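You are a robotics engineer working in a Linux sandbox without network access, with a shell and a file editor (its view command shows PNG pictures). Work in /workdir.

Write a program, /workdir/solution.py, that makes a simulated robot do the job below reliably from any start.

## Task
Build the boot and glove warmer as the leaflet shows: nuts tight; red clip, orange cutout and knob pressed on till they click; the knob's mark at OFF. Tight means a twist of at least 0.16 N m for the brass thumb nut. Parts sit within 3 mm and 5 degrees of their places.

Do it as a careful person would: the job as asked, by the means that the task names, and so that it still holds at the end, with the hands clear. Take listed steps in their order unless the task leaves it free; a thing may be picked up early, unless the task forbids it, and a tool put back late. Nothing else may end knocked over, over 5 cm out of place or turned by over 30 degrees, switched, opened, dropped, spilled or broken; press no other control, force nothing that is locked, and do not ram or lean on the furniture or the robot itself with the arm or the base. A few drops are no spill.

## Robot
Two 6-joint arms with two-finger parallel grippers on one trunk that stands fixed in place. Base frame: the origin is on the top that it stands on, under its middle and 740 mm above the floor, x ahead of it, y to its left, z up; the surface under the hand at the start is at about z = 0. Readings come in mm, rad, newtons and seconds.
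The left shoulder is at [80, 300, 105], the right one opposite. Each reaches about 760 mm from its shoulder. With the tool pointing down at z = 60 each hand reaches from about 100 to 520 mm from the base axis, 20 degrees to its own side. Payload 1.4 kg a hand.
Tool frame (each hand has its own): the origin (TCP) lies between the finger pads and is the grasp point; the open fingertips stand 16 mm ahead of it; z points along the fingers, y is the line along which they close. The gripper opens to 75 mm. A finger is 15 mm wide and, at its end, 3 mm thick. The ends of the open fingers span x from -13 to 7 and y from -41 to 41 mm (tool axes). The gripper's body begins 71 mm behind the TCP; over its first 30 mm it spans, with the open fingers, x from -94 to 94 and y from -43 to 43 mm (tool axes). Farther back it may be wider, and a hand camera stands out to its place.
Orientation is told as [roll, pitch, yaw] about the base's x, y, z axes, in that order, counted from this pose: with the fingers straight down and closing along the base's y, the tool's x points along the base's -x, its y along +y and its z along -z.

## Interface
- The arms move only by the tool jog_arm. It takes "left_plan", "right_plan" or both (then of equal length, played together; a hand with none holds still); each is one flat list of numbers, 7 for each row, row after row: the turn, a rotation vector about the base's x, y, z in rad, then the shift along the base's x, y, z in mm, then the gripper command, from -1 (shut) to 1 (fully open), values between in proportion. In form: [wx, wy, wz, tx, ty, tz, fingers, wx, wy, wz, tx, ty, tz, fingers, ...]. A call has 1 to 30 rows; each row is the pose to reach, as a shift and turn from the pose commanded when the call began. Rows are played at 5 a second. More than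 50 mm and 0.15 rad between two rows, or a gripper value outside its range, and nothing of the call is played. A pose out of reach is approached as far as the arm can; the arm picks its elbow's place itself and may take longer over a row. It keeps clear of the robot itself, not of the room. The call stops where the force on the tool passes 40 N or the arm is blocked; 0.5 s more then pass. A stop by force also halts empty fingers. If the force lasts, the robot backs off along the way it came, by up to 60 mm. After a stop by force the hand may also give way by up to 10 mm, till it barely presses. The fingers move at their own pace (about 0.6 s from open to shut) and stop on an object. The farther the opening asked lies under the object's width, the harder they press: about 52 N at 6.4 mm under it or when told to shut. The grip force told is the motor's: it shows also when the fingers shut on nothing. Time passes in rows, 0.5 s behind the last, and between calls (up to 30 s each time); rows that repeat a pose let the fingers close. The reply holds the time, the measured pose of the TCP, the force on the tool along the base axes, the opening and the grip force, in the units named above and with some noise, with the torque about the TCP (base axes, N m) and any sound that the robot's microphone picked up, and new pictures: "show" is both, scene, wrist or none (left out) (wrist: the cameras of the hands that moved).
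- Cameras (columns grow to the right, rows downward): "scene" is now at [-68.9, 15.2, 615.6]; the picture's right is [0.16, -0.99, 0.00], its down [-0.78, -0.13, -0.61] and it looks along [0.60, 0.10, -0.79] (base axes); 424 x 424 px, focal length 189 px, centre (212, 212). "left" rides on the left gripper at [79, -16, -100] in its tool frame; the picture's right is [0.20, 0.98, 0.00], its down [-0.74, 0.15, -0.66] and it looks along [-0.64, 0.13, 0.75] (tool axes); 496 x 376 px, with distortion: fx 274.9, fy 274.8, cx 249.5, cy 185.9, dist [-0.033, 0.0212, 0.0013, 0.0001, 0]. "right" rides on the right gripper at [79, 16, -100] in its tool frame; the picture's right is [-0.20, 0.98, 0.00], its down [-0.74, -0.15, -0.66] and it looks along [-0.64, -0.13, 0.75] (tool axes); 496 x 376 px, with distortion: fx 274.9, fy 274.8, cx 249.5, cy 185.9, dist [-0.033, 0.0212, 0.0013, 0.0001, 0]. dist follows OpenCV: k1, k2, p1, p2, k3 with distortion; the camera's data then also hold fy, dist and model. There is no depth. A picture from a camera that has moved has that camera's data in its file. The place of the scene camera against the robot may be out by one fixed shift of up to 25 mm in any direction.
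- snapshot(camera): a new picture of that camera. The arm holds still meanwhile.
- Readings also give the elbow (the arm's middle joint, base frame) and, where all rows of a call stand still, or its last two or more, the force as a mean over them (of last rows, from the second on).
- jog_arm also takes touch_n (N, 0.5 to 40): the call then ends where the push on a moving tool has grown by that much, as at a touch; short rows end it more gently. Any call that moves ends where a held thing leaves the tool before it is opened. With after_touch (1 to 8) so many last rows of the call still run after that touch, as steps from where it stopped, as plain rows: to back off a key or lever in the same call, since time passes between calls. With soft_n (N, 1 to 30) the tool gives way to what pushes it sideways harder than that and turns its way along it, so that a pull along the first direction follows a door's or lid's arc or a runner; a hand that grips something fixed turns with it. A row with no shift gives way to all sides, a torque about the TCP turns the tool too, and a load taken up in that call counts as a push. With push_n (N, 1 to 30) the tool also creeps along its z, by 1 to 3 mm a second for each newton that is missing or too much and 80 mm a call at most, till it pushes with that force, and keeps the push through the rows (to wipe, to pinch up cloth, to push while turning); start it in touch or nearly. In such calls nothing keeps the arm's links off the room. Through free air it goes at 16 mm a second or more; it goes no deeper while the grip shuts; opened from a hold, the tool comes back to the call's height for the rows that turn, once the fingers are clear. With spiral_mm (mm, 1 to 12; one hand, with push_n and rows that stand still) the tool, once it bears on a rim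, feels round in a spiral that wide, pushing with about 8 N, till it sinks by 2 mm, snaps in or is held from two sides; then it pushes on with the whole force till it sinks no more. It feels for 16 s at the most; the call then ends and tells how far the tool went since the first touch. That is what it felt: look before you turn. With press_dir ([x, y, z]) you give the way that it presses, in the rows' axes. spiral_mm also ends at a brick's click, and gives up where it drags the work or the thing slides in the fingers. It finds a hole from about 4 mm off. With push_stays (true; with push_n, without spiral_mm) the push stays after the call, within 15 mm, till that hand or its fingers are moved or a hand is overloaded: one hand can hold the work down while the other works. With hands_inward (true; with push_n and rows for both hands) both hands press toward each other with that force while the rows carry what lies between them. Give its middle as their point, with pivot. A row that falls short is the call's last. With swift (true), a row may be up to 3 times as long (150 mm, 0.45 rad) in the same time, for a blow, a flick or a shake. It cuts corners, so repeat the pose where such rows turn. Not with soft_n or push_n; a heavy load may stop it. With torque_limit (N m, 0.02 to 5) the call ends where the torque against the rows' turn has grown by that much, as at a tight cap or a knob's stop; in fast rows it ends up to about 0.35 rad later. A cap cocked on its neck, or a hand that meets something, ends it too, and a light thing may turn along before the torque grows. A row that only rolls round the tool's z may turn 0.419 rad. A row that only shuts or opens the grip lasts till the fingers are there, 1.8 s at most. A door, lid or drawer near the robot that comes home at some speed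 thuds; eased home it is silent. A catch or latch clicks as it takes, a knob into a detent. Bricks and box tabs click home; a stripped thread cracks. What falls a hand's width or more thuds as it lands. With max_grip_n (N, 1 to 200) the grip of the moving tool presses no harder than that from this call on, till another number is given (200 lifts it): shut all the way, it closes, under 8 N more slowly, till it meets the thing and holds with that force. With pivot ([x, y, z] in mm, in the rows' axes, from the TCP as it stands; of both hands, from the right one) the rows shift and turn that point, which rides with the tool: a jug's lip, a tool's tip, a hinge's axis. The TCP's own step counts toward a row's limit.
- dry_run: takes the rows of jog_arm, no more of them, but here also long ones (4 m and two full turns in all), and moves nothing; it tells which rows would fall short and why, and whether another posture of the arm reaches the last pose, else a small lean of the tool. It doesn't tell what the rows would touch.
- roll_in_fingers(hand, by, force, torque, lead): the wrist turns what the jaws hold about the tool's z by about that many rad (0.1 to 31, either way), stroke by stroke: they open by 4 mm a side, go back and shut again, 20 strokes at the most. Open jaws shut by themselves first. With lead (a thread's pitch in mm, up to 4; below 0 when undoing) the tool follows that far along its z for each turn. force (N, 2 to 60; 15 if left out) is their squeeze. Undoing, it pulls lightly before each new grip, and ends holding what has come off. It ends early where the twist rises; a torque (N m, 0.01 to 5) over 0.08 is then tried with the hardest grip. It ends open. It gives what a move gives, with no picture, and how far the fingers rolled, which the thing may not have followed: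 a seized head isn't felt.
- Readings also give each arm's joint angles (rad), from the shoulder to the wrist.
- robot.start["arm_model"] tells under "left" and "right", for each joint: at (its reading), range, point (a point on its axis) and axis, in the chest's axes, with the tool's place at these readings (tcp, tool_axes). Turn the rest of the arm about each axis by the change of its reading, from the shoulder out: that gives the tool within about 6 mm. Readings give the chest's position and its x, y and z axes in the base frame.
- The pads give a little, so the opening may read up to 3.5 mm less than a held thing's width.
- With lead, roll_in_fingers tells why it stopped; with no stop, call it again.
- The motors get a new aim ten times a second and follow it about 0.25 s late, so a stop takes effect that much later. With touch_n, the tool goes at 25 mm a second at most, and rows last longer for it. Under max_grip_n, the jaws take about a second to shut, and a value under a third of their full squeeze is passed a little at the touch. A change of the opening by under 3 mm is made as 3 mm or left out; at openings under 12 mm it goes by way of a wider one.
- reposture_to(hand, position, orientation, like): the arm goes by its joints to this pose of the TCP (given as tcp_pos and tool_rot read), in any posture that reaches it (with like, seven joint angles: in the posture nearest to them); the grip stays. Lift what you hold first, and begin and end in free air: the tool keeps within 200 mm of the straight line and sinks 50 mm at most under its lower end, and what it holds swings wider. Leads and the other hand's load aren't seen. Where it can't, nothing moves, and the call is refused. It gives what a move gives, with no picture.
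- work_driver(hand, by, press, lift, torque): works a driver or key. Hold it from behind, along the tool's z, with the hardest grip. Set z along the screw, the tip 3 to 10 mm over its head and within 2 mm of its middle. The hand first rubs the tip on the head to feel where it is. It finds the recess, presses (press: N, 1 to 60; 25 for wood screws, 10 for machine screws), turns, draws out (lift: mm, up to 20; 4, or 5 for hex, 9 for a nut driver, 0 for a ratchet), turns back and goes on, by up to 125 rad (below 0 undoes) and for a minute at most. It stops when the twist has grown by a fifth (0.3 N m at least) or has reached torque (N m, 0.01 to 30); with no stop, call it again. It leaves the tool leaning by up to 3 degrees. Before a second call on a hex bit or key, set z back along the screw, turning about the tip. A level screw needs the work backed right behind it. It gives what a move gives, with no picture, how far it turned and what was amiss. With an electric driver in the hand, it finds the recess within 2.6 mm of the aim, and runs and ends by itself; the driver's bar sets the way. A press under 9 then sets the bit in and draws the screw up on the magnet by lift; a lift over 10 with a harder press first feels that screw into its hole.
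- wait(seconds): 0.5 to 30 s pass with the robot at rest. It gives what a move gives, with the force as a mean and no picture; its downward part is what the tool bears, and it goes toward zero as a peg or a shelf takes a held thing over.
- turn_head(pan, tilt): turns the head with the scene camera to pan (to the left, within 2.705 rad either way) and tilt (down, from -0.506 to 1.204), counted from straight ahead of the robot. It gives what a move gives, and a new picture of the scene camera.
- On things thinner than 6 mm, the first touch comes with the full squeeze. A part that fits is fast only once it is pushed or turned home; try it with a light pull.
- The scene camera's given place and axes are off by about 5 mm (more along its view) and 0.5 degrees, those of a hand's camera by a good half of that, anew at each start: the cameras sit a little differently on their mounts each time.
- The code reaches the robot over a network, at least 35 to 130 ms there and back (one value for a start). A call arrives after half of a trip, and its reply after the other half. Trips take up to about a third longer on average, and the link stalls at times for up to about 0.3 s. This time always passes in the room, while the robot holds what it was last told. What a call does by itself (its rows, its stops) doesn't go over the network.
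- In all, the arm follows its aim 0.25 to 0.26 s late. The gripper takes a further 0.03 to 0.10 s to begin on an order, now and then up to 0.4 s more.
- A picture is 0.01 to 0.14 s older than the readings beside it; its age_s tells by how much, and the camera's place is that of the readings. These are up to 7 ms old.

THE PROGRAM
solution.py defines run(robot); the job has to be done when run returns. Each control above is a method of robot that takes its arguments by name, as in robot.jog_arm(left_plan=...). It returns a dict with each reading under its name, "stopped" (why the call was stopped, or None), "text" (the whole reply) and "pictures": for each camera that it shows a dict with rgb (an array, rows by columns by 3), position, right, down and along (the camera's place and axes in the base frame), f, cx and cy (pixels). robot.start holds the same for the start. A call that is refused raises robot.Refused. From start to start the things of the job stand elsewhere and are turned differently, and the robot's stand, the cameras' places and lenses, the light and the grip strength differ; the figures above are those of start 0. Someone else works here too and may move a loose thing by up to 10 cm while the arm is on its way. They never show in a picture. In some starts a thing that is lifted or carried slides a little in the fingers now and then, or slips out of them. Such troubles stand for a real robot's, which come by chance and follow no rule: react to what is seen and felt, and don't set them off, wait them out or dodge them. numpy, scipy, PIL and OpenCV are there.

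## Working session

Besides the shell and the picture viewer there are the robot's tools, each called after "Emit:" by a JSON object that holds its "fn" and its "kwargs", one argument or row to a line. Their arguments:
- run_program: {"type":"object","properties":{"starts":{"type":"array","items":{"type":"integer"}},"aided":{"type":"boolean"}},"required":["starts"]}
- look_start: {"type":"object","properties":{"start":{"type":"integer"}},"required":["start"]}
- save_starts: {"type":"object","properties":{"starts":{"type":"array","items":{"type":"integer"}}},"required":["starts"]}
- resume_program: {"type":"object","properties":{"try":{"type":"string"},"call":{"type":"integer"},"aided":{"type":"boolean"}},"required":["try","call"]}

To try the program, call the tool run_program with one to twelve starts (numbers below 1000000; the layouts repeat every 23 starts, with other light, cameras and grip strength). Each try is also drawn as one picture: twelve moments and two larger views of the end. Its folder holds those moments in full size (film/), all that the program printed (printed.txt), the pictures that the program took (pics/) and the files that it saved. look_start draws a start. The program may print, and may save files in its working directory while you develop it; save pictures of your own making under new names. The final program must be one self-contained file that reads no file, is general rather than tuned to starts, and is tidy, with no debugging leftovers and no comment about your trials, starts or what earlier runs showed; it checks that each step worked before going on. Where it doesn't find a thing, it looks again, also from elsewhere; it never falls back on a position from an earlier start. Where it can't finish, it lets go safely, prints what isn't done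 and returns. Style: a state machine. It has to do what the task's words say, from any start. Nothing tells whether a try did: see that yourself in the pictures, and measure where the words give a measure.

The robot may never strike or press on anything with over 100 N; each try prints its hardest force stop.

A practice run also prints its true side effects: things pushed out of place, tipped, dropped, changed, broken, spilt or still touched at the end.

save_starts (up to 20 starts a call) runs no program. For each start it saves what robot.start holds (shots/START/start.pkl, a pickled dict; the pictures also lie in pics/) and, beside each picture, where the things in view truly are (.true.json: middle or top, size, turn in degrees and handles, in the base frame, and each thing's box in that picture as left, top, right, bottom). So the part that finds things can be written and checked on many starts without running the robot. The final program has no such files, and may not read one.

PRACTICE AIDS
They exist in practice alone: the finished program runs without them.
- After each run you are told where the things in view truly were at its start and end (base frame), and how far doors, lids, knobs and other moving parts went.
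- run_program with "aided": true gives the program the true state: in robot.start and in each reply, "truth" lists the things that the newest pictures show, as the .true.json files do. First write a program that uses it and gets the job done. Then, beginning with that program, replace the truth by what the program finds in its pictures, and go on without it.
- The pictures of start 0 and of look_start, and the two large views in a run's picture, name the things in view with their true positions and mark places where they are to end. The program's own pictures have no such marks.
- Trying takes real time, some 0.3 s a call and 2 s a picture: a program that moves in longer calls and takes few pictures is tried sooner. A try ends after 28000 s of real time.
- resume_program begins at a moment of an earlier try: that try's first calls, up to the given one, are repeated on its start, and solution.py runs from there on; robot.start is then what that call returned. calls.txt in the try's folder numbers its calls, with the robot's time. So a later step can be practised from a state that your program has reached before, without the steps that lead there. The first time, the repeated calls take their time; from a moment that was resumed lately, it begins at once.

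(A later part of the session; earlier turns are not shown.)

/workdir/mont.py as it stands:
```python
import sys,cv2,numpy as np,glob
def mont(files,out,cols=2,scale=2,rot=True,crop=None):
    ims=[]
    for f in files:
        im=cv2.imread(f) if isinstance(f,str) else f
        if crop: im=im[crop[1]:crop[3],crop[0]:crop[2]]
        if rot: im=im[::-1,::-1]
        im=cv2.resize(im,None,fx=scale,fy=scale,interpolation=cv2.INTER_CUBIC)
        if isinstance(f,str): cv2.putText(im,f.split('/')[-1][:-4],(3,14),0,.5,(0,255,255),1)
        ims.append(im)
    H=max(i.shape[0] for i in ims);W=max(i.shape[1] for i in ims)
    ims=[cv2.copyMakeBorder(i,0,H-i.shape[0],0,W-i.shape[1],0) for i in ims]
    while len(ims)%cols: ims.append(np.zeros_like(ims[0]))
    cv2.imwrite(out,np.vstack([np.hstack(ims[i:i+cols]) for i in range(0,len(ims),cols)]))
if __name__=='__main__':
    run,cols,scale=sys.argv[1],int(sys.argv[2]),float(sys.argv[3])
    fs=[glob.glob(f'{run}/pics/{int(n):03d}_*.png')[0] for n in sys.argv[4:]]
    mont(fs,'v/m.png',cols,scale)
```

```bash
cd /workdir && cat src/h_rig.py src/k_job.py
```

```text
# ---------------------------------------------------------------- driving the robot

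class Setback(Exception):
    """Something didn't go as planned; the state machine looks again and decides anew."""


class Stop(Setback):
    """The robot ended a move early."""


SHAKE = np.array([0.7, 1, -1, 1, 1, 1])
FRICTION = np.array([5, 10, 10, 10, 9, 9]) * 1e-3


def shaking(amplitudes):
    """Offsets of the joints' aim that change sign from row to row and so break the joints' friction."""
    return np.outer(amplitudes * (-1) ** np.arange(len(amplitudes)), SHAKE)


class Rig:
    """The robot's calls, in joint angles and in the board's frame."""

    def __init__(self, robot):
        self.robot, self.rng = robot, np.random.default_rng(0)
        self.arms = [Arm(hand, robot.start) for hand in HANDS]
        self.cal = self.bench = None
        self.heard = ""

    def anchor(self, board):
        """Sets up the board's frame from its rough pose in the base frame."""
        self.cal = Calibration({arm.hand: arm.mount for arm in self.arms}, board)
        self.bench = Bench(self.cal, self.arms)
        for arm in self.arms:
            arm.cal = self.cal

    @property
    def clicked(self):
        return "snap" in self.heard or "click" in self.heard

    def take(self, reply):
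        for arm in self.arms:
            arm.read(reply)
        self.heard += reply["text"]
        return reply

    def jog(self, arm, rows, **options):
        """Plays rows of joint angles, with more rows put in where two lie too far apart."""
        rows = list(np.clip(rows, JOINT_MIN - 0.03, JOINT_MAX + 0.03))
        longest = np.array([0.148, 49.0]) * (3 if options.get("swift") else 1)
        while rows:
            steps = gap(forward(arm.hand, arm.aim), forward(arm.hand, np.array(rows[:30])))
            count = np.argmax(np.r_[norm(steps[:, :3]) > 2.6, True][1:]) + 1
            strides = norm(np.diff(steps[:count], axis=0, prepend=np.zeros((1, 6))).reshape(-1, 2, 3))
            if (strides > longest).any():
                k = (strides > longest).any(1).argmax()
                rows.insert(k, (rows[k] + (rows[k - 1] if k else arm.aim)) / 2)
                continue
            plan = np.c_[steps[:count], np.full(count, 2 * arm.asked / WIDEST - 1)]
            reply = self.take(self.robot.jog_arm(**{f"{arm.hand}_plan": plan.ravel().tolist()}, **options))
            trace(arm, np.array(rows[:count]), options)  #DEV
            arm.aim, rows = rows[count - 1], rows[count:]
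            if reply["stopped"] or "out of reach" in reply["text"]:
                dbg('STOP', remarks(reply), arm.aim, arm.q)  #DEV
                arm.aim, arm.adrift = arm.q, True
                raise Stop(f"the {arm.hand} arm was stopped: {reply['stopped'] or 'out of reach'}")

    def resync(self, arm):
        """Makes the commanded pose known again, which a stop or a call of the robot's own leaves in doubt."""
        tool = forward(arm.hand, arm.aim)
        turned = Rotation.from_matrix(axes(tool) @ DOWN).as_euler("xyz")
        self.take(self.robot.reposture_to(hand=arm.hand, position=at(tool).tolist(), orientation=turned.tolist()))
        arm.adrift = False

    @staticmethod
    def paced(arm, path, pace):
        """Rows along a finely sampled path that start and end gently, about pace mm apart at the fastest."""
        steps = gap(forward(arm.hand, path[:-1]), forward(arm.hand, path[1:]))
        way = np.r_[0, np.cumsum(np.maximum(norm(steps[:, 3:]) / pace, norm(steps[:, :3]) / min(0.13, pace / 250)))]
        count = int(np.ceil(way[-1] + min(1.0, way[-1])))
        speeds = np.minimum(1, 0.5 + np.minimum(np.arange(count), np.arange(count)[::-1]))
        marks = way[-1] * np.cumsum(speeds) / max(speeds.sum(), 1e-9)
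        return np.array([np.interp(marks, way, column) for column in path.T]).T if count else path[-1:]

    def travel(self, arm, goal, pace=42.0):
        """Goes through free air to these joint angles."""
        if arm.adrift:
            self.resync(arm)
        things, unseen = self.bench.obstacles(arm), [(self.bench.unseen, HERE)]
        if self.bench.unseen and arm.room(np.array([arm.aim, goal]), unseen, 1).min() > 0:
            things += unseen
        route = Router(arm, things, self.rng).route(arm.aim, goal)
        if route is None:
            raise Setback(f"no free way for the {arm.hand} arm")
        legs = zip([arm.aim] + route, route)
        self.jog(arm, np.vstack([self.paced(arm, np.linspace(a, b, 30), pace) for a, b in legs] + [goal]))

    def rise(self, arm):
        """Lifts a hand from its start, high above all that may stand on the table."""
        start = forward(arm.hand, arm.aim)
        outward = unit((at(start) - base_of(arm.hand)) * [1, 1, 0])
        first = np.r_[np.cross(outward, Z) * rad(20), 85 * Z - 10 * outward]
        second = np.r_[np.cross(outward, Z) * rad(30), (235 - at(start)[2]) * Z - 70 * outward]
        path = nudged(start, np.vstack([np.linspace(0 * first, first, 12), np.linspace(first, second, 12)]))
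        self.resync(arm)
        self.jog(arm, self.paced(arm, inverse(arm.hand, path), 30))

    def park(self, arm):
        rest = np.array([0.6 * SIDE[arm.hand], -0.6, 1.6, 1.4, 0, 0])
        if np.abs(arm.aim - rest).max() > 0.05:
            self.travel(arm, rest)

    def make_room(self, arm):
        """Parks the other arm."""
        self.park(self.arms[1 - self.arms.index(arm)])

    def grip(self, arm, opening, force=200):
        if abs(opening - arm.asked) > 1:
            arm.asked = opening
            self.jog(arm, arm.aim[None], max_grip_n=force)

    def glide(self, arm, *tools, pace=14.0):
        """Goes straight from one pose of the tool to the next, as far as the joints allow."""
        tools = [arm.tool_at(arm.q), *tools]
        path = arm.joints(np.concatenate([nudged(a, np.linspace(0, 1, 20)[:, None] * gap(a, b))
                                          for a, b in zip(tools, tools[1:])]))
        reached = np.r_[leeway(path) > min(0, leeway(path[0]) - 0.005), False].argmin()
        self.follow(arm, self.paced(arm, path[:max(2, reached)], pace))

    def trim(self, arm, tool):
        """Makes up for what the joints have fallen short of a pose of the tool."""
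        for _ in range(2):
            if norm(at(tool) - at(arm.tool)) > 1.2:
                miss, lag = arm.joints(tool) - arm.joints(arm.tool), arm.aim - arm.q
                turning = (miss * arm.drift < 0) & (np.abs(miss) > 0.002)
                lag = np.where(turning, arm.bias + 0.8 * FRICTION * np.sign(miss), lag)
                self.jog(arm, [arm.q + np.clip(miss + lag, -0.03, 0.03)] * 2)
            dbg('  trim', deg(gap(arm.tool, tool)))  #DEV

    def follow(self, arm, rows, extra=0.0, **options):
        """Plays rows, aiming ahead by what friction holds each joint back."""
        if arm.adrift:
            self.resync(arm)
        rows = np.vstack([rows, rows[-1]])
        before = np.vstack([[arm.q] * 3, rows])[:len(rows)]
        self.jog(arm, rows + FRICTION * np.tanh((rows - before) / 0.004) + arm.bias + extra, **options)

    def settle(self, arm, tool):
        """Shakes the arm to rest at a nearby pose of the tool."""
        goal = arm.joints(tool)
        self.jog(arm, goal + arm.bias + shaking(np.r_[np.linspace(0.03, 0.005, 12), 0]))
        arm.drift = np.zeros(6)
        arm.bias = np.clip(arm.bias + 0.3 * (goal - arm.q), -0.02, 0.02)

    def look(self, arm, learn=True):
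        """Takes a picture with a hand's camera and learns from the fixtures in it. Gives the view, truly placed."""
        picture = self.robot.snapshot(camera=arm.hand)["pictures"][arm.hand]
        tool = arm.tool
        view = View(picture, tool @ self.cal.mount(arm.hand), arm.hand, arm.q, arm.drift, tool, arm.opening)
        others = [(part.kind.solid, tool @ arm.hold if part is arm.part else part.T) for part in self.bench.parts]
        view.sighting = fit = self.cal.sight(view, [(CASE, self.bench.case), (BOARD, HERE)], others)
        if fit.support > 0.5 and fit.count > (200 if self.cal.slack(view) > 4 else 40):
            if learn:
                self.cal.learn(view, fit)
            view.camera = fit.T if fit.count > 200 else self.cal.camera(arm.hand, arm.q, arm.drift)
        keep(view, self)  #DEV
        return view


# ---------------------------------------------------------------- choosing where to look from

def viewpoints(arm, rng, count):
    """Random joint angles at which the hand is well over the table and its camera looks down."""
    q = rng.uniform([-1.7, -0.9, 0.6, -0.6, -0.7, -1.95], [1.7, 1.0, 2.4, 1.48, 0.7, 1.95], (4 * count, 6))
    tool = forward(arm.hand, q)
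    q = q[(tool[:, 2, 3] > 90) & (tool[:, 2, 3] < 380) & (tool[:, 2, 2] < -0.45)][:count]
    ahead = at(forward(arm.hand, q)) - base_of(arm.hand)
    return q[(ahead[:, 0] > 20) & (norm(ahead[:, :2]) > 130)]


def sight_quality(arm, q, points, blockers=()):
    """How well each point shows from each set of joint angles, from 0 to 1."""
    cameras = arm.cal.camera(arm.hand, q)
    local = carry(inv(cameras), points)
    pixels = arm.lens.project(local)
    spots = np.clip(pixels, 0, arm.lens.size - 1).astype(int) // 2
    seen = arm.lens.framed(pixels, 12) & arm.lens.open_to_view[spots[..., 1], spots[..., 0]]
    sight = at(cameras)[:, None] - points + 1e-7
    for solid, T in blockers:
        rays, starts = sight[seen] @ axes(T), np.broadcast_to(carry(inv(T), points), sight.shape)[seen]
        seen[seen] = ~np.any([piece.entry(starts, rays, 1.0) < 1 for piece in solid.bulk], 0)
    distance = norm(sight)
    return seen * np.clip((750 - distance) / 400, 0, 1) * np.clip(sight[..., 2] / distance / 0.35 - 1, 0, 1)


# ---------------------------------------------------------------- looking over the table

CELLS = np.array(list(itertools.product(range(-280, 301, 40), range(-560, 561, 40), [15.0])))
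CASE_MARKS = np.array(list(itertools.product((-110, -40, 70), (-110, -40, 40, 110), [40.0])))


class Scout:
    """Takes views of the table with the hands' cameras and finds the loose parts in them."""

    def __init__(self, rig):
        self.rig, self.bench, self.views = rig, rig.bench, []

    @property
    def blockers(self):
        return [(BULK, self.bench.case), (LEAFLET, self.bench.leaflet)]

    def peer(self, arm, points, wants, blockers=()):
        """Takes a view that shows much of what is wanted and is unlike the last ones. Tells if there was one."""
        rig, wanted = self.rig, wants > 0
        q = viewpoints(arm, rig.rng, 1500)
        worth = sight_quality(arm, q, points[wanted], blockers) @ wants[wanted]
        worth *= 1 - np.minimum(norm((q - arm.aim) * JOINT_REACH) / 3000, 0.5)
        for view in self.views[-8:]:
            if view.hand == arm.hand:
                worth *= np.clip(norm(q - view.q) / 1.2, 0.3, 1)
        best = np.argsort(-worth)[:300]
        best = best[arm.room(q[best], self.bench.obstacles() + [(self.bench.unseen, HERE)], 30, WIDEST) > 22]
        if not len(best) or worth[best[0]] < 0.5:
            return False
        rig.make_room(arm)
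        rig.travel(arm, q[best[0]])
        rig.grip(arm, WIDEST)
        self.views.append(rig.look(arm))
        return True

    def cover(self, arm, cells, wants, count):
        """Takes views of the wanted cells on an arm's side, and lowers the wants by what they show."""
        distance = np.array([norm(cells[:, :2] - other.root[:2]) for other in (arm, *self.rig.arms)])
        own, enough = distance[0] < distance.min(0) + 120, min(3, 0.04 * wants.sum())
        for _ in range(count):
            if (wants * own).sum() < enough or not self.peer(arm, cells, wants * own, self.blockers):
                break
            shown = sight_quality(arm, arm.q[None], cells, self.blockers)[0]
            gain = (wants * own * shown).sum()
            wants *= 0.3 ** shown
            if gain < enough:
                break

    def survey(self):
        """Learns how the arms and cameras truly stand, and finds the leaflet and the parts."""
        rig, bench = self.rig, self.bench
        wants = np.where(clearance(CELLS[:, None], np.zeros(1), self.blockers + [(TRUNK, rig.cal.base())]) > 1, 1.0, 0)
        wants *= np.where(np.abs(CELLS[:, 0] - 60) < 240, 1, 0.5)
        for arm in rig.arms:
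            for _ in range(4):
                if self.peer(arm, CASE_MARKS, np.ones(len(CASE_MARKS))):
                    wants *= 0.5 ** sight_quality(arm, arm.q[None], CELLS, self.blockers)[0]
            self.cover(arm, CELLS, wants, 12)
            rig.park(arm)
        for view in self.views:
            if view.sighting.support < 0.5 or view.sighting.count < 400:
                view.camera = rig.cal.camera(view.hand, view.q, view.drift)
        bench.leaflet = find_leaflet(self.views)
        self.identify(WITHIN_REACH, BARE)

    def search(self, centre, radius, count, afresh):
        """Looks for the missing parts round a point; if afresh, for all the loose parts there."""
        rig, bench = self.rig, self.bench
        area = np.clip([centre[:2] - radius, centre[:2] + radius], *WITHIN_REACH)
        bench.unseen = Solid(Box(*area.T, (0, np.clip(max(kind.size.max() for kind in bench.missing) + 8, 50, 160))))
        cells = CELLS[norm((CELLS - centre)[:, :2]) < radius]
        cells[BULK.distance(carry(inv(bench.case), cells)) < 0, 2] = DECK_TOP + 10
        wants = np.where(clearance(cells[:, None], np.zeros(1), self.blockers + [(TRUNK, rig.cal.base())]) > 1, 1.0, 0)
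        for arm in sorted(rig.arms, key=lambda arm: norm(at(arm.tool) - centre)):
            self.cover(arm, cells, wants, count)
        doubted = [part for part in bench.loose if afresh and norm((part.middle - centre)[:2]) < radius - 50]
        bench.parts = [part for part in bench.parts if part not in doubted]
        self.identify(area, bench.ground())

    def identify(self, area, ground):
        bench = self.bench
        finder = Finder(self.views, bench.standing() + [(TRUNK, self.rig.cal.base())], ground, self.rig.rng)
        found = [Part(kind, T) for kind, T in finder.parts(bench.missing, area)]
        dbg('found', len(self.views), 'views', [(p.kind.name, p.middle.round()) for p in found if len(found) < 9])  #DEV
        bench.parts, bench.unseen, self.views = bench.parts + found, None, []


# ---------------------------------------------------------------- the job, as a state machine

class Job:
    """Each state is a method that does one thing and gives the next state."""
    MOST_SETBACKS = 12
    SEARCHES = ((130, 3, False), (260, 5, True), (1500, 12, True), (1500, 12, True))

    def __init__(self, robot):
        self.rig = Rig(robot)
        self.bench = self.hands = self.scout = self.plan = None
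        self.to_do, self.setbacks, self.searches, self.last_seen = list(STEPS), 0, 0, np.zeros(3)

    def work(self):
        state = self.begin
        while state:
            state = self.advance(state)
        if self.to_do:
            print("Not done:", ", ".join(f"fitting the {step.kind.name}" for step in self.to_do))
        else:
            print("The warmer is built.")

    def advance(self, state):
        try:
            return state()
        except (Setback, self.rig.robot.Refused) as setback:
            print(f"Setback: {setback}")
            self.setbacks += 1
            if isinstance(setback, Missing):
                self.forget(setback.part)
            if self.setbacks > self.MOST_SETBACKS + 3:
                return None
            return self.recover

    def forget(self, part):
        self.last_seen, self.searches = part.middle, 0
        self.bench.parts.remove(part)

    def step_done(self):
        print(f"Fitted the {self.to_do.pop(0).kind.name}.")
        self.setbacks = 0
        return self.choose

    def begin(self):
        """Finds the board with the head's camera and lifts the hands."""
        robot = self.rig.robot
        heads = ((0, 0.9), (0.4, 0.9), (-0.4, 0.9), (0, 1.15), (0, 0.65))
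        replies = itertools.chain([robot.start], (robot.turn_head(pan=pan, tilt=tilt) for pan, tilt in heads))
        boards = (find_board(View(r["pictures"]["scene"], camera_of(r["pictures"]["scene"]))) for r in replies)
        board = next((board for board in boards if board is not None), None)
        if board is None:
            print("The board with the case is nowhere to be seen.")
            return None
        self.rig.anchor(board)
        self.bench, self.hands, self.scout = self.rig.bench, Hands(self.rig), Scout(self.rig)
        for arm in self.rig.arms:
            self.rig.rise(arm)
        return self.survey

    def survey(self):
        for arm in self.rig.arms:
            self.rig.park(arm)
        self.scout.survey()
        self.searches = 2
        return self.choose

    def search(self):
        """Looks for what is missing, each time in a wider circle."""
        self.searches += 1
        self.scout.search(self.last_seen, *self.SEARCHES[self.searches - 1])
        return self.choose

    def choose(self):
        """Decides what to do next."""
        bench = self.bench
        if not self.to_do or self.setbacks > self.MOST_SETBACKS:
            return self.finish
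        step, held = self.to_do[0], next((arm.part for arm in bench.arms if arm.part), None)
        if any(part.step is step for part in bench.fitted):
            return self.turn
        parts = [part for part in bench.loose if part.kind is step.kind]
        if not held and bench.missing and self.searches < len(self.SEARCHES) - bool(parts):
            return self.search
        self.plan = self.plan_held(held, step) if held else self.plan_loose(parts, step)
        dbg(self.plan)  #DEV
        if self.plan:
            return self.deliver if held else self.fetch
        if held or not parts:
            return self.finish
        raise Missing(parts[0])

    def plan_held(self, part, step):
        """The part in the hand goes on to its seat, unless that has failed again or it was only in the way."""
        wanted = part.kind is step.kind
        for least in (0.8, -2) if wanted and self.setbacks % 3 != 2 else ():
            plan = Planner(self.bench, part, 0, least).to_seat(step)
            if plan:
                return plan
        return self.plan_rest(part, 0 if wanted else 120)

    def plan_rest(self, part, away):
        return Planner(self.bench, part).aside(away) or Planner(self.bench, part, 0, -15).aside(0)

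    def plan_loose(self, parts, step):
        """The cheapest transfer for a step; else one that clears the way for it; else a tight one."""
        def cheapest(*options):
            plans = [Planner(bench, part, self.setbacks, *options).to_seat(step) for part in parts]
            return min(filter(None, plans), key=lambda plan: plan.cost, default=None)

        def clearing():
            places = np.array([at(bench.seat(step)), *[part.middle for part in parts]])
            near = sorted(bench.loose, key=lambda other: other.kind.solid.distance(carry(inv(other.T), places)).min())
            for other in [other for other in near if other not in parts][:3]:
                plan = Planner(bench, other, self.setbacks).aside(120)
                if plan and cheapest(0.8, 13, [other]):
                    return plan
            return None

        bench = self.bench
        return cheapest(0.8, 13) or cheapest(-0.5, 8) or clearing() or cheapest(-4, 8)

    def fetch(self):
        """Picks the planned part up, if it is where the plan has it."""
        plan = self.plan
        self.rig.make_room(plan.arm)
        self.hands.approach(plan)
        if unlike(plan.source.T, plan.part.T, plan.part.kind) > 5 + 2 * self.setbacks:
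            raise Setback(f"the {plan.part.kind.name} has moved")
        self.hands.pick(plan)
        return self.deliver if unlike(inv(plan.grasp), plan.arm.hold, plan.part.kind) < 4 else self.choose

    def deliver(self):
        """Takes the held part to its seat, or sets it down to be taken anew."""
        plan = self.plan
        self.hands.bring(plan)
        if not plan.target.step:
            self.hands.set_down(plan)
            return self.choose
        self.hands.fit(plan)
        return self.turn if plan.part.kind is NUT else self.step_done()

    def turn(self):
        """Tightens the nut, or sets the knob's mark to OFF."""
        part = next(part for part in self.bench.fitted if part.step is self.to_do[0])
        turning = Turning(self.rig, part)
        self.rig.make_room(turning.arm)
        if part.kind is NUT:
            turning.tighten()
        else:
            turning.zero()
        return self.step_done()

    def recover(self):
        """Gets the hands clear after a setback. Where setbacks heap up, what is known of the part is doubted."""
        for arm in self.rig.arms:
            lost = self.hands.withdraw(arm)
            if lost:
                self.forget(lost)
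        if not self.bench.parts:
            return self.survey
        if self.setbacks % 3 == 0 and self.plan and self.plan.part in self.bench.loose:
            self.forget(self.plan.part)
            self.searches = 1
        return self.choose

    def finish(self):
        """Sets down what a hand still holds and parks the arms."""
        for arm in self.rig.arms:
            plan = arm.part and self.plan_rest(arm.part, 0)
            if plan:
                self.hands.bring(plan)
                self.hands.set_down(plan)
            self.rig.grip(arm, max(arm.asked, 40))
            self.rig.park(arm)
        return None


def run(robot):
    Job(robot).work()
```

```bash
cd /workdir && cat src/f_bench.py src/g_plan.py
```

```text
# ---------------------------------------------------------------- the arms and the room they have

STIFFNESS = np.array([80, 80, 80, 10, 10, 10]) * 1000.0


class Arm:
    """An arm's readings, what it was last told, and its geometry in the board's frame."""

    def __init__(self, hand, reading):
        self.hand, self.cal, self.q = hand, None, None
        self.drift, self.bias = np.zeros(6), np.zeros(6)
        self.read(reading)
        self.aim, self.adrift, self.asked = self.q, True, WIDEST
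        self.part, self.hold, self.width, self.belief = None, None, 0.0, None
        picture = reading["pictures"][hand]
        self.mount = inv(forward(hand, self.q)) @ camera_of(picture)
        self.lens = View(picture, HERE, tool=inv(self.mount), opening=WIDEST)

    def read(self, reading):
        tool = Rotation.from_euler("xyz", reading[f"{self.hand}_tool_rot"]).as_matrix() @ DOWN
        q = inverse(self.hand, pose(reading[f"{self.hand}_tcp_pos"], tool))
        if self.q is not None:
            self.drift = np.clip(self.drift + (q - self.q) / 0.004, -1, 1)
        self.q, self.opening = q, reading[f"{self.hand}_gripper_width"]
        self.force, self.moment = (np.array(reading[f"{self.hand}_{name}"], float) for name in ("force", "moment"))

    @property
    def tool(self):
        return self.cal.tool(self.hand, self.q, self.drift)

    @property
    def root(self):
        return carry(self.cal.footing(self.hand), [base_of(self.hand)])[0]

    @property
    def emptied(self):
        """Whether the part that the hand should hold is gone."""
        return self.part is not None and self.opening < self.width - 7

    @property
    def load(self):
        """The balls of the held part, in the tool's frame."""
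        return None if self.part is None else riding(self.part.kind, self.hold)

    def tool_at(self, q):
        return self.cal.tool(self.hand, q)

    def joints(self, tool):
        """The readings at which the tool truly has these poses."""
        q = inverse(self.hand, inv(self.cal.footing(self.hand)) @ tool)
        return q - self.cal.bend(self.hand, q)

    def balls(self, q, opening, load=None):
        centres, radii = arm_balls(self.hand, q + self.cal.bend(self.hand, q), opening, load)
        return carry(self.cal.footing(self.hand), centres), radii

    def room(self, q, things, cap, opening=None):
        """How far the arm, with what it holds, keeps from things at these joint angles, up to cap."""
        return clearance(*self.balls(q, opening or self.opening, self.load), things, cap)

    def giving(self, q, force, point):
        """What to add to the joints' aim so that a point on the tool pushes with this force."""
        back = inv(self.cal.footing(self.hand))
        rates = jacobian(self.hand, q + self.cal.bend(self.hand, q), carry(back, [point])[0])
        return (axes(back) @ force) @ rates[..., 3:, :] / STIFFNESS


def riding(kind, hold):
    """A part's balls in the frame in which it has the pose hold."""
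    return np.c_[carry(hold, kind.solid.balls[:, :3]), kind.solid.balls[:, 3]]


def leeway(q):
    """How far joint angles are from the nearest end of a joint's range."""
    return np.minimum(q - JOINT_MIN, JOINT_MAX - q).min(-1)


def clearance(centres, radii, things, cap=30.0):
    """For each set of balls, its least distance from the table and the (solid, pose) pairs, up to cap."""
    least = np.minimum((centres[..., 2] - radii).min(-1), cap)
    lo, hi = (centres - radii[:, None]).min(1) - cap, (centres + radii[:, None]).max(1) + cap
    for solid, T in things:
        corners = carry(T, solid.corners)
        near = np.flatnonzero((lo < corners.max(0)).all(1) & (hi > corners.min(0)).all(1) & (least > 0))
        if len(near):
            local = carry(inv(T), centres[near])
            reach = radii + least[near, None]
            sets, balls = np.nonzero(np.maximum(solid.lo - local, local - solid.hi).max(-1) < reach)
            if len(sets):
                np.minimum.at(least, near[sets], solid.distance(local[sets, balls]) - radii[balls])
    return least


@dataclass(eq=False)
class Part:
    """A part that has been found: its pose, and its step once it is fitted."""
    kind: Kind
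    T: np.ndarray
    step: Step = None

    @property
    def middle(self):
        return self.kind.middle_of(self.T)


ROOM = Solid(Box((TABLE[1, 0] + 10, 900), (-1200, 1200), (0, 900)), Box((-900, 900), (720, 1200), (0, 900)),
             Box((-900, 900), (-760, -1200), (0, 900)))


class Bench:
    """What stands on the table, as far as it is known. Unseen is a box in which anything may stand, or None."""

    def __init__(self, cal, arms):
        self.cal, self.arms = cal, arms
        self.case, self.leaflet, self.parts, self.unseen = HERE, LEAFLET_PLACE, [], Solid(Box(*TABLE.T, (0, 160)))

    @property
    def fitted(self):
        return [part for part in self.parts if part.step]

    @property
    def loose(self):
        return [part for part in self.parts if not part.step and part not in [arm.part for arm in self.arms]]

    @property
    def missing(self):
        return KIT - Counter(part.kind for part in self.parts)

    def seat(self, step):
        return self.case @ step.seat

    def move_case(self, T):
        """Notes that the case, and all that is fitted to it, has slid on the board."""
        T = pose(at(T) * [1, 1, 0], about(Z, heading(axes(T) @ X)))
        for part in self.fitted:
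            part.T = T @ inv(self.case) @ part.T
        self.case = T

    def ground(self):
        return Ground([(BOARD, HERE), (CASE, self.case)] + [(part.kind.solid, part.T) for part in self.fitted])

    def standing(self, without=()):
        """The fixtures and the parts that no hand holds, as (solid, pose) pairs."""
        return [(CASE, self.case), (BOARD, HERE), (PEGS, HERE), (LEAFLET, self.leaflet)] + [
            (part.kind.solid, part.T) for part in self.fitted + self.loose if part not in without]

    def obstacles(self, arm=None, without=()):
        """All that is known to be in a hand's way; for a given arm also the other arm."""
        things = self.standing(without) + [(TRUNK, self.cal.base()), (ROOM, HERE)]
        for other in self.arms if arm else ():
            if other is not arm:
                things.append((Solid(Balls(*other.balls(other.q, other.opening, other.load))), HERE))
        return things


# ---------------------------------------------------------------- routes through free air

JOINT_REACH = np.array([350, 380, 380, 230, 180, 110])


class Router:
    """Finds short ways in joint space that keep an arm, and what it holds, clear of things."""
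    MARGIN = 16.0

    def __init__(self, arm, things, rng):
        self.arm, self.things, self.rng = arm, things, rng

    def room(self, q):
        return self.arm.room(q, self.things, self.MARGIN + 2)

    def route(self, start, goal):
        """The waypoints after start, or None. Near a tight start or goal the margin is eased."""
        ends = np.array([start, goal])
        tight = np.minimum(self.room(ends) - 0.5, self.MARGIN)

        def free(q):
            away = norm((q[:, None] - ends) * JOINT_REACH)
            return self.room(q) >= np.minimum((tight + 0.15 * np.maximum(away - 15, 0)).min(1), self.MARGIN)

        def linked(a, b):
            count = int(norm((b - a) * JOINT_REACH) / 12) + 2
            q = np.linspace(a, b, count)
            return free(q[count // 4::max(1, count // 4)]).all() and free(q).all()

        if linked(start, goal):
            return [goal]
        for count, spread in ((70, 0.6), (160, 1.0), (300, 1.6)):
            shares = np.clip(self.rng.uniform(-0.4, 1.4, (4 * count, 1)), 0, 1)
            noise = self.rng.normal(0, [0.2, 0.4, 0.4, 0.4, 0.2, 0.3], (4 * count, 6)) - [0, 0.2, 0.1, 0.1, 0, 0]
            nodes = start + shares * (goal - start) + noise * spread * self.rng.uniform(0.15, 1, shares.shape)
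            nodes = nodes[leeway(nodes) > 0.02]
            nodes = np.vstack([ends, nodes[free(nodes)][:count]])
            lengths = norm((nodes[:, None] - nodes) * JOINT_REACH) + 30
            known = set()
            for _ in range(4 * count):
                before = dijkstra(lengths, indices=1, return_predecessors=True)[1]
                if before[0] < 0:
                    break
                path = [0]
                while path[-1] != 1:
                    path.append(before[path[-1]])
                for a, b in zip(path, path[1:]):
                    if (a, b) not in known and not linked(nodes[a], nodes[b]):
                        lengths[a, b] = lengths[b, a] = 0
                        break
                    known.add((a, b))
                else:
                    return list(nodes[path[1:]])
        return None


# ---------------------------------------------------------------- choosing grasps and where to change them

BACK = 40.0
LIFT = 30.0
BARE = Ground([(BOARD, HERE)])


def backed(tool, distance):
    return tool @ pose((0, 0, -distance))


@dataclass(eq=False)
class Spot:
    """A pose for a part: where it lies, where it may be set down to be taken anew, or its seat."""
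    T: np.ndarray
    step: Step = None
    toll: float = 0.0

    @property
    def lift(self):
        return self.step.depth + 20 if self.step else LIFT

    @property
    def back(self):
        return 0.75 * BACK if self.step else BACK

    def opening(self, width, spare):
        return min(WIDEST, width + (7 if self.step else spare))


@dataclass
class Plan:
    """The next transfer of a part: the tool's pose on the part, and the part's poses at its start and end."""
    cost: float
    part: Part
    arm: Arm
    grasp: np.ndarray
    width: float
    spare: float
    source: Spot
    target: Spot


class Planner:
    """Finds the cheapest chain of transfers that takes a part to its seat."""
    TRANSFER = 2.5

    def __init__(self, bench, part, setbacks=0, least=0.8, spare=13, without=()):
        """Least is the room that the hand needs, and spare how much wider than the part it opens.

        After setbacks chance has a say, so that other grasps come up.
        """
        self.bench, self.part, self.kind, self.least, self.spare = bench, part, part.kind, least, spare
        self.grasps, self.widths, self.prices = self.kind.grasps
        self.prices = self.prices + np.random.default_rng(setbacks).random(len(self.prices)) * min(setbacks // 2, 3)
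        self.things = bench.obstacles(without=[part, *without])
        self.holder = next((arm for arm in bench.arms if arm.part is part), None)
        if self.holder:
            self.grasps = np.concatenate([[self.kind.alike @ inv(self.holder.hold)], self.grasps])
            self.widths, self.prices = np.r_[self.holder.width, self.widths], np.r_[1.0, self.prices]
        self.spots, self.costs, self.checked, held = [], [], [], None
        if self.holder:
            held = np.full((2, *self.grasps.shape[:2]), np.inf, np.float32)
            held[bench.arms.index(self.holder), 0, 0] = 0
        self.add(Spot(part.T), held)

    def add(self, spot, costs=None):
        self.spots.append(spot)
        self.costs.append(np.array([self.reach(arm, spot) for arm in self.bench.arms]) if costs is None else costs)
        self.checked.append(np.full(self.costs[-1].shape, costs is not None))

    def reach(self, arm, spot):
        """What each grasp costs at a spot as far as the joints go."""
        tools = spot.T @ self.grasps
        costs = np.full(tools.shape[:2], np.inf, np.float32)
        usable = (tools[..., 2, 2] < 0.1) & (tools[..., 2, 3] + 79 * tools[..., 2, 0] - 100 * tools[..., 2, 2] > 25)
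        usable[usable] = leeway(inverse(arm.hand, inv(arm.cal.footing(arm.hand)) @ tools[usable])) > 0
        if usable.any():
            tools = tools[usable]
            q = arm.joints(np.array([tools, backed(tools, spot.back), shifted(tools, spot.lift * Z)]))
            room, slant = leeway(q).min(0), 1 + tools[:, 2, 2]
            cost = 1.5 * slant + 0.4 * np.abs(tools[:, 2, 1]) + 0.05 * np.abs(q[0, :, 4:]).sum(1)
            cost += (norm(at(tools)[:, :2] - arm.root[:2]) / 550) ** 4 + 0.3 * np.exp(-room / 0.06)
            if spot.step:
                giving = arm.giving(q[0], -spot.step.push * Z, at(spot.T))
                room = np.minimum(room, leeway(q[0] + giving) + 0.03)
                cost += 1.5 * slant + 4 * norm(giving[:, 3:])
            costs[usable] = np.where(room > 0.035, cost, np.inf)
        return costs

    def check(self, k, side, partner):
        """Adds the cost of tight room to the most promising grasps of one arm at a spot."""
        spot, arm, costs = self.spots[k], self.bench.arms[side], self.costs[k][side]
        rank = np.where(self.checked[k][side], np.inf, costs + partner[:, None])
        best = np.argsort(rank, None)[:min(120, np.isfinite(rank).sum())]
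        families, copies = np.unravel_index(best, rank.shape)
        for width in np.unique(self.widths[families]):
            which = families[self.widths[families] == width], copies[self.widths[families] == width]
            tools = spot.T @ self.grasps[which]
            room = np.full(len(tools), 12.0)
            for back, lift, spare in ((0, 0, 0), (0.3, 0, 0), (0.6, 0, 0), (1, 0, 2), (0, 0.5, 0), (0, 1, 2)):
                alive = room > self.least
                if alive.any():
                    q = arm.joints(shifted(backed(tools[alive], back * spot.back), lift * spot.lift * Z))
                    balls = arm.balls(q, spot.opening(width, self.spare))
                    room[alive] = np.minimum(room[alive], clearance(*balls, self.things, 12) - spare)
            costs[which] += np.where(room > self.least, 1.5 * np.exp(-room / 3), np.inf)
            self.checked[k][side][which] = True

    def search(self, goals):
        """The first transfer of the cheapest chain from the first spot to one of the goals, or None."""
        def links(k):
            return (best + best[k] + self.prices).min((1, 2)) + self.TRANSFER + (tolls + tolls[k]) / 2

        best, tolls = np.array([costs.min(2) for costs in self.costs]), np.array([spot.toll for spot in self.spots])
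        lengths = np.array([links(k) for k in range(len(best))])
        while True:
            total, after, _ = dijkstra(np.where(np.isfinite(lengths), lengths, 0), indices=goals, min_only=True,
                                       return_predecessors=True)
            if after[0] < 0:
                return None
            legs, k = [], 0
            while k not in goals:
                both = best[k] + best[after[k]] + self.prices
                legs.append((k, after[k], *np.unravel_index(both.argmin(), both.shape)))
                k = after[k]
            open_ends = [(k, other, side) for a, b, side, family in legs for k, other in ((a, b), (b, a))
                         if not self.checked[k][side, family, self.costs[k][side, family].argmin()]]
            if not open_ends:
                break
            for k, other, side in open_ends:
                self.check(k, side, best[other, side] + self.prices)
                best[k] = self.costs[k].min(2)
                lengths[k] = lengths[:, k] = links(k)
        a, b, side, family = legs[0]
        ends = [Spot(self.spots[k].T @ self.kind.alike[self.costs[k][side, family].argmin()], self.spots[k].step)
                for k in (a, b)]
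        return Plan(total[0], self.part, self.bench.arms[side], self.grasps[family, 0], self.widths[family], self.spare,
                    *ends)

    def free_places(self, count, away):
        """Flat, free places at least this far from the part: some that suit each arm and some that suit both."""
        radius = norm(self.kind.size[:2]) / 2 if self.kind.rests == (UPRIGHT,) else self.kind.size.max() / 2
        grid = np.array(list(itertools.product(range(-280, 281, 15), range(-525, 526, 15), [0.0])))
        ground = BARE.under(grid[:, None] + (radius + 8) * np.array([X, Y, -X, -Y, X + Y, -X - Y]))
        flat = (np.ptp(ground, axis=1) == 0) & on_table(grid + 100 * (X + Y)) & on_table(grid - 100 * (X + Y))
        grid = grid[flat & (norm((grid - self.part.middle)[:, :2]) >= away)]
        grid[:, 2] = BARE.under(grid)
        others = [(solid, T) for solid, T in self.things if solid is not BOARD]
        room = np.min([solid.distance(carry(inv(T), grid + 12 * Z)) for solid, T in others], 0) - radius
        strain = np.array([np.abs(norm(grid[:, :2] - arm.root[:2]) - 270) / 150 for arm in self.bench.arms]) ** 2
        places = []
        for worth in (*strain, strain.max(0)):
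            worth = np.where(room > 14, worth + 2 * np.exp(-room / 30) + norm(grid - self.part.middle) / 800, np.inf)
            for _ in range(count):
                if np.isfinite(worth.min(initial=np.inf)):
                    places.append(grid[worth.argmin()])
                    worth[norm(grid - places[-1]) < 60] = np.inf
        return places

    def add_stages(self, rests, count, away=0):
        for place, rest in itertools.product(self.free_places(count, away), rests):
            upright = abs(rest[2, 2]) > 0.9
            alike = len(self.kind.alike)
            yaws = [0] if upright and alike >= 24 else range(0, 180 if alike in (4, 48) else 360, 30)
            toll = (0 if upright else 1.5 if self.kind.round else 0.3) + norm(place - self.part.middle) / 1500
            for yaw in yaws:
                self.add(Spot(BARE.laid(self.kind, about(Z, rad(yaw)) @ rest, place), toll=toll))

    def to_seat(self, step):
        """The next transfer on the way to a step's seat, or None."""
        self.add(Spot(self.bench.seat(step), step))
        plan = self.search([1])
        for rests, count, enough in (((UPRIGHT,), 2, 6), (self.kind.rests, 2, 16), (self.kind.rests[:2], 5, np.inf)):
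            if plan is None or plan.cost > enough:
                self.add_stages(rests, count)
                plan = self.search([1])
        return plan

    def aside(self, away):
        """A transfer to a free place at least this far off, or None."""
        self.add_stages(self.kind.rests[:2], 3, away)
        return self.search(range(1, len(self.spots))) if len(self.spots) > 1 else None
```

```bash
cd /workdir && cat dg.py vw.py && grep -n "seating" runs/015_start{1,2,3,4,5,17}/log.txt | head -5; grep -n -A22 "knob .* c[0-9]" runs/015_start1/log.txt | head -90
```

```text
"""digest of logs: dg.py run [starts]"""
import sys,glob,re,os
run=sys.argv[1]
for d in sorted(glob.glob(f'/workdir/runs/{run}_start*'),key=lambda d:int(d.split('start')[1])):
    s=d.split('start')[1]
    if sys.argv[2:] and s not in sys.argv[2:]: continue
    t=0;out=[];seek=0;call=0
    for l in open(d+'/log.txt'):
        m=re.match(r' *(\d+) ',l)
        if m: t=m.group(1)
        m=re.search(r'call (\d+)',l)
        if m: call=m.group(1)
        l=l.strip()
        if ' seek ' in l: seek+=1
        if l.startswith('Fitted'): out.append(l.split()[-1][:3]+(f'({seek})' if seek>1 else ''));seek=0
        elif l.startswith('Setback'): out.append(f'\n   {t}s c{call} '+l[9:120]+' |')
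        elif ' found ' in l and 'views []' not in l or ' found ' in l and len(out): out.append('{'+l.split(' found ')[1][:90]+'}')
        elif 'Error' in l or ' end;' in l or l.startswith('Not done'): out.append('\n   '+l[:150])
    print(f'{s}:',' '.join(out))
"""dev: crops of logged views with overlays.  vw.py run n1 n2 ... [h=half] [raw=1]"""
import os;os.environ['OPENBLAS_NUM_THREADS']='1'
from data import *
from mont import mont
import sys
K={k.name:k for k in KIT}
def getview(run,n):
    d=pickle.load(open(glob.glob(f'/workdir/runs/{run}/views/{n}.pkl')[0],'rb'));d['rgb']=cv2.imdecode(d['rgb'],1);v=unslim(d);v.d=d
    v.parts=[(K[k],T) for k,T in d['parts']];v.held=None
    if d['held']: i,h=d['held'];v.parts[i]=v.held=(v.parts[i][0],v.tool@h)
    return v
def overlay(v,items,sc):
    im=cv2.resize(v.rgb[...,::-1].copy(),None,fx=sc,fy=sc,interpolation=cv2.INTER_CUBIC)
    for i,(solid,T) in enumerate(items):
        if not v.framed(v.project(carry(T,solid.corners)),-200).any(): continue
        px=v.edge_samples(solid,T,items[:i]+items[i+1:])[1]
        for x,y in (px+.5)*sc-.5: cv2.circle(im,(int(round(x)),int(round(y))),1 if sc>2 else 0,(0,255,0) if solid is not CASE else (255,0,255),-1)
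    return im
def crop(v,items,p,half,size):
    sc=size/2/half;im=overlay(v,items,sc);h=size//2
    c=np.clip(((v.project(np.array(p,float))+.5)*sc),0,v.size*sc).astype(int)+h
    im=cv2.copyMakeBorder(im,h,h,h,h,0);return im[c[1]-h:c[1]+h,c[0]-h:c[0]+h][::-1,::-1].copy()
if __name__=='__main__':
    o=dict(h=50,raw=1,cols=4,size=330,ahead=None);out=[]
    for a in sys.argv[1:]:
        if '=' in a: k,x=a.split('=');o[k]=float(x)
        elif '_' in a: run=a
        else:
            v=getview(run,a)
            items=[(k.solid,T) for k,T in v.parts]+[(CASE,v.d.get('case',HERE)),(BOARD,HERE)]
            p=v.held[0].middle_of(v.held[1]) if v.held and o['ahead'] is None else carry(v.tool,[[0,0,o['ahead'] or 45]])[0]
            for it in ([[]] if o['raw']>0 else [])+([items] if o['raw']<2 else []):
                im=crop(v,it,p,o['h'],int(o['size']));cv2.putText(im,f'{run[4:]} {a}',(3,14),0,.5,(0,255,255),1);out.append(im)
    mont(out,'v/m.png',int(o['cols']),1,False)
runs/015_start1/log.txt:58:  268   seating 0.84 52 [ 0.3  0.3 -0.   0.1  0.   0.8]
runs/015_start1/log.txt:86:  307   seating 0.63 282 [ 0.8 -0.6 -0.   0.   0.2 -0.1]
runs/015_start1/log.txt:115:  346   seating 0.89 75 [ 0.2 -0.2  1.  -0.4 -0.2 -0.3]
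runs/015_start1/log.txt:148:  389   seating 0.71 49 [ 1.2  0.7  0.   0.2  0.  -0.8]
runs/015_start1/log.txt:174:  428   seating 0.76 73 [-1.5 -0.4 -0.9 -0.2  0.  -0.4]
230:  504 knob left c4.3 w28 t0>0 [ -60. -200.    6.]>[-110.    0.   36.] hold[-2. -0. 21.]
231-  509   [view 274]
232-  509   near ['1463/0.82/0.91', '1458/0.82/0.90', '1388/0.80/0.87', '1251/0.72/0.85', '0/0.28/0.80', '1156/0.71/0.79'] [-0.9 -0.5 -5.8 -0.4  0.  -0.1]
233-  512   trim [ 0.1  0.2 -0.3 -0.9 -0.5 -0.4]
234-  512   trim [ 0.1  0.2 -0.3 -0.9 -0.5 -0.4]
235-  513   closed 26.9 28 [-0.1 -0.2  0.2  0.6  0.3  0. ]
236-  515   [view 279]
237-  515   hold 0.76 54 [ 0.2 -0.9  0.1 -0.3 -0.1  0.6] slid 0.77 55 [-0.  -1.1  0.2 -0.8  0.   1.2]
238-  515 == deliver call 279
239-  519   [view 281]
240-  519   case 0.62 464 [ 0.4 -0.2 -0.4  0.1 -0.5  0.8] sight 0.63 268
241-  519   hold 0.72 55 [-0.   0.2  0.1 -0.1  0.1  0.4] slid 0.73 55 [-0.1  0.2  0.1 -0.5  0.2  1. ]
242-  524   [view 284]
243-  524   case 0.63 363 [ 0.3 -0.2 -0.2  0.2 -0.2  1.2] sight 0.63 224
244-  524   hold 0.79 55 [ 0.1 -0.   0.1 -0.2  0.1  0.4] slid 0.79 55 [-0.  -0.   0.1 -0.5  0.2  0.9]
245-  524   hover [-0.2 -0.2  0.1  0.7  0.1 15.6] [0. 0. 0.]
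246-  528   seek [-0.3  0.2  0.3  0.1 -0.8  7.7] [-0.5 -1.3  0.8]
247-  529   lower [-0.4 -0.   0.4  0.7 -0.9  0.7] [-0.7 -0.3  0.9]
248-  531   lower [-0.4 -0.1  0.4  0.8 -0.8  0.7] [ 2.  -2.7  2.9]
249-  533   push 4 [-0.4  0.1  0.2  0.7 -1.8  0.3] [ 2.8 -1.6  2.9] []
250-  535   push 8 [-0.5 -0.   0.3  0.4 -1.9 -0.2] [0.8 0.  5.4] []
251-  536   push 12 [-0.6 -0.1  0.2  0.4 -1.9 -0.6] [-1.5  2.1  8.5] []
252-  538   push 16 [-0.6  0.1  0.2  0.2 -2.2 -0.9] [ 0.3  0.1 12.4] []
```

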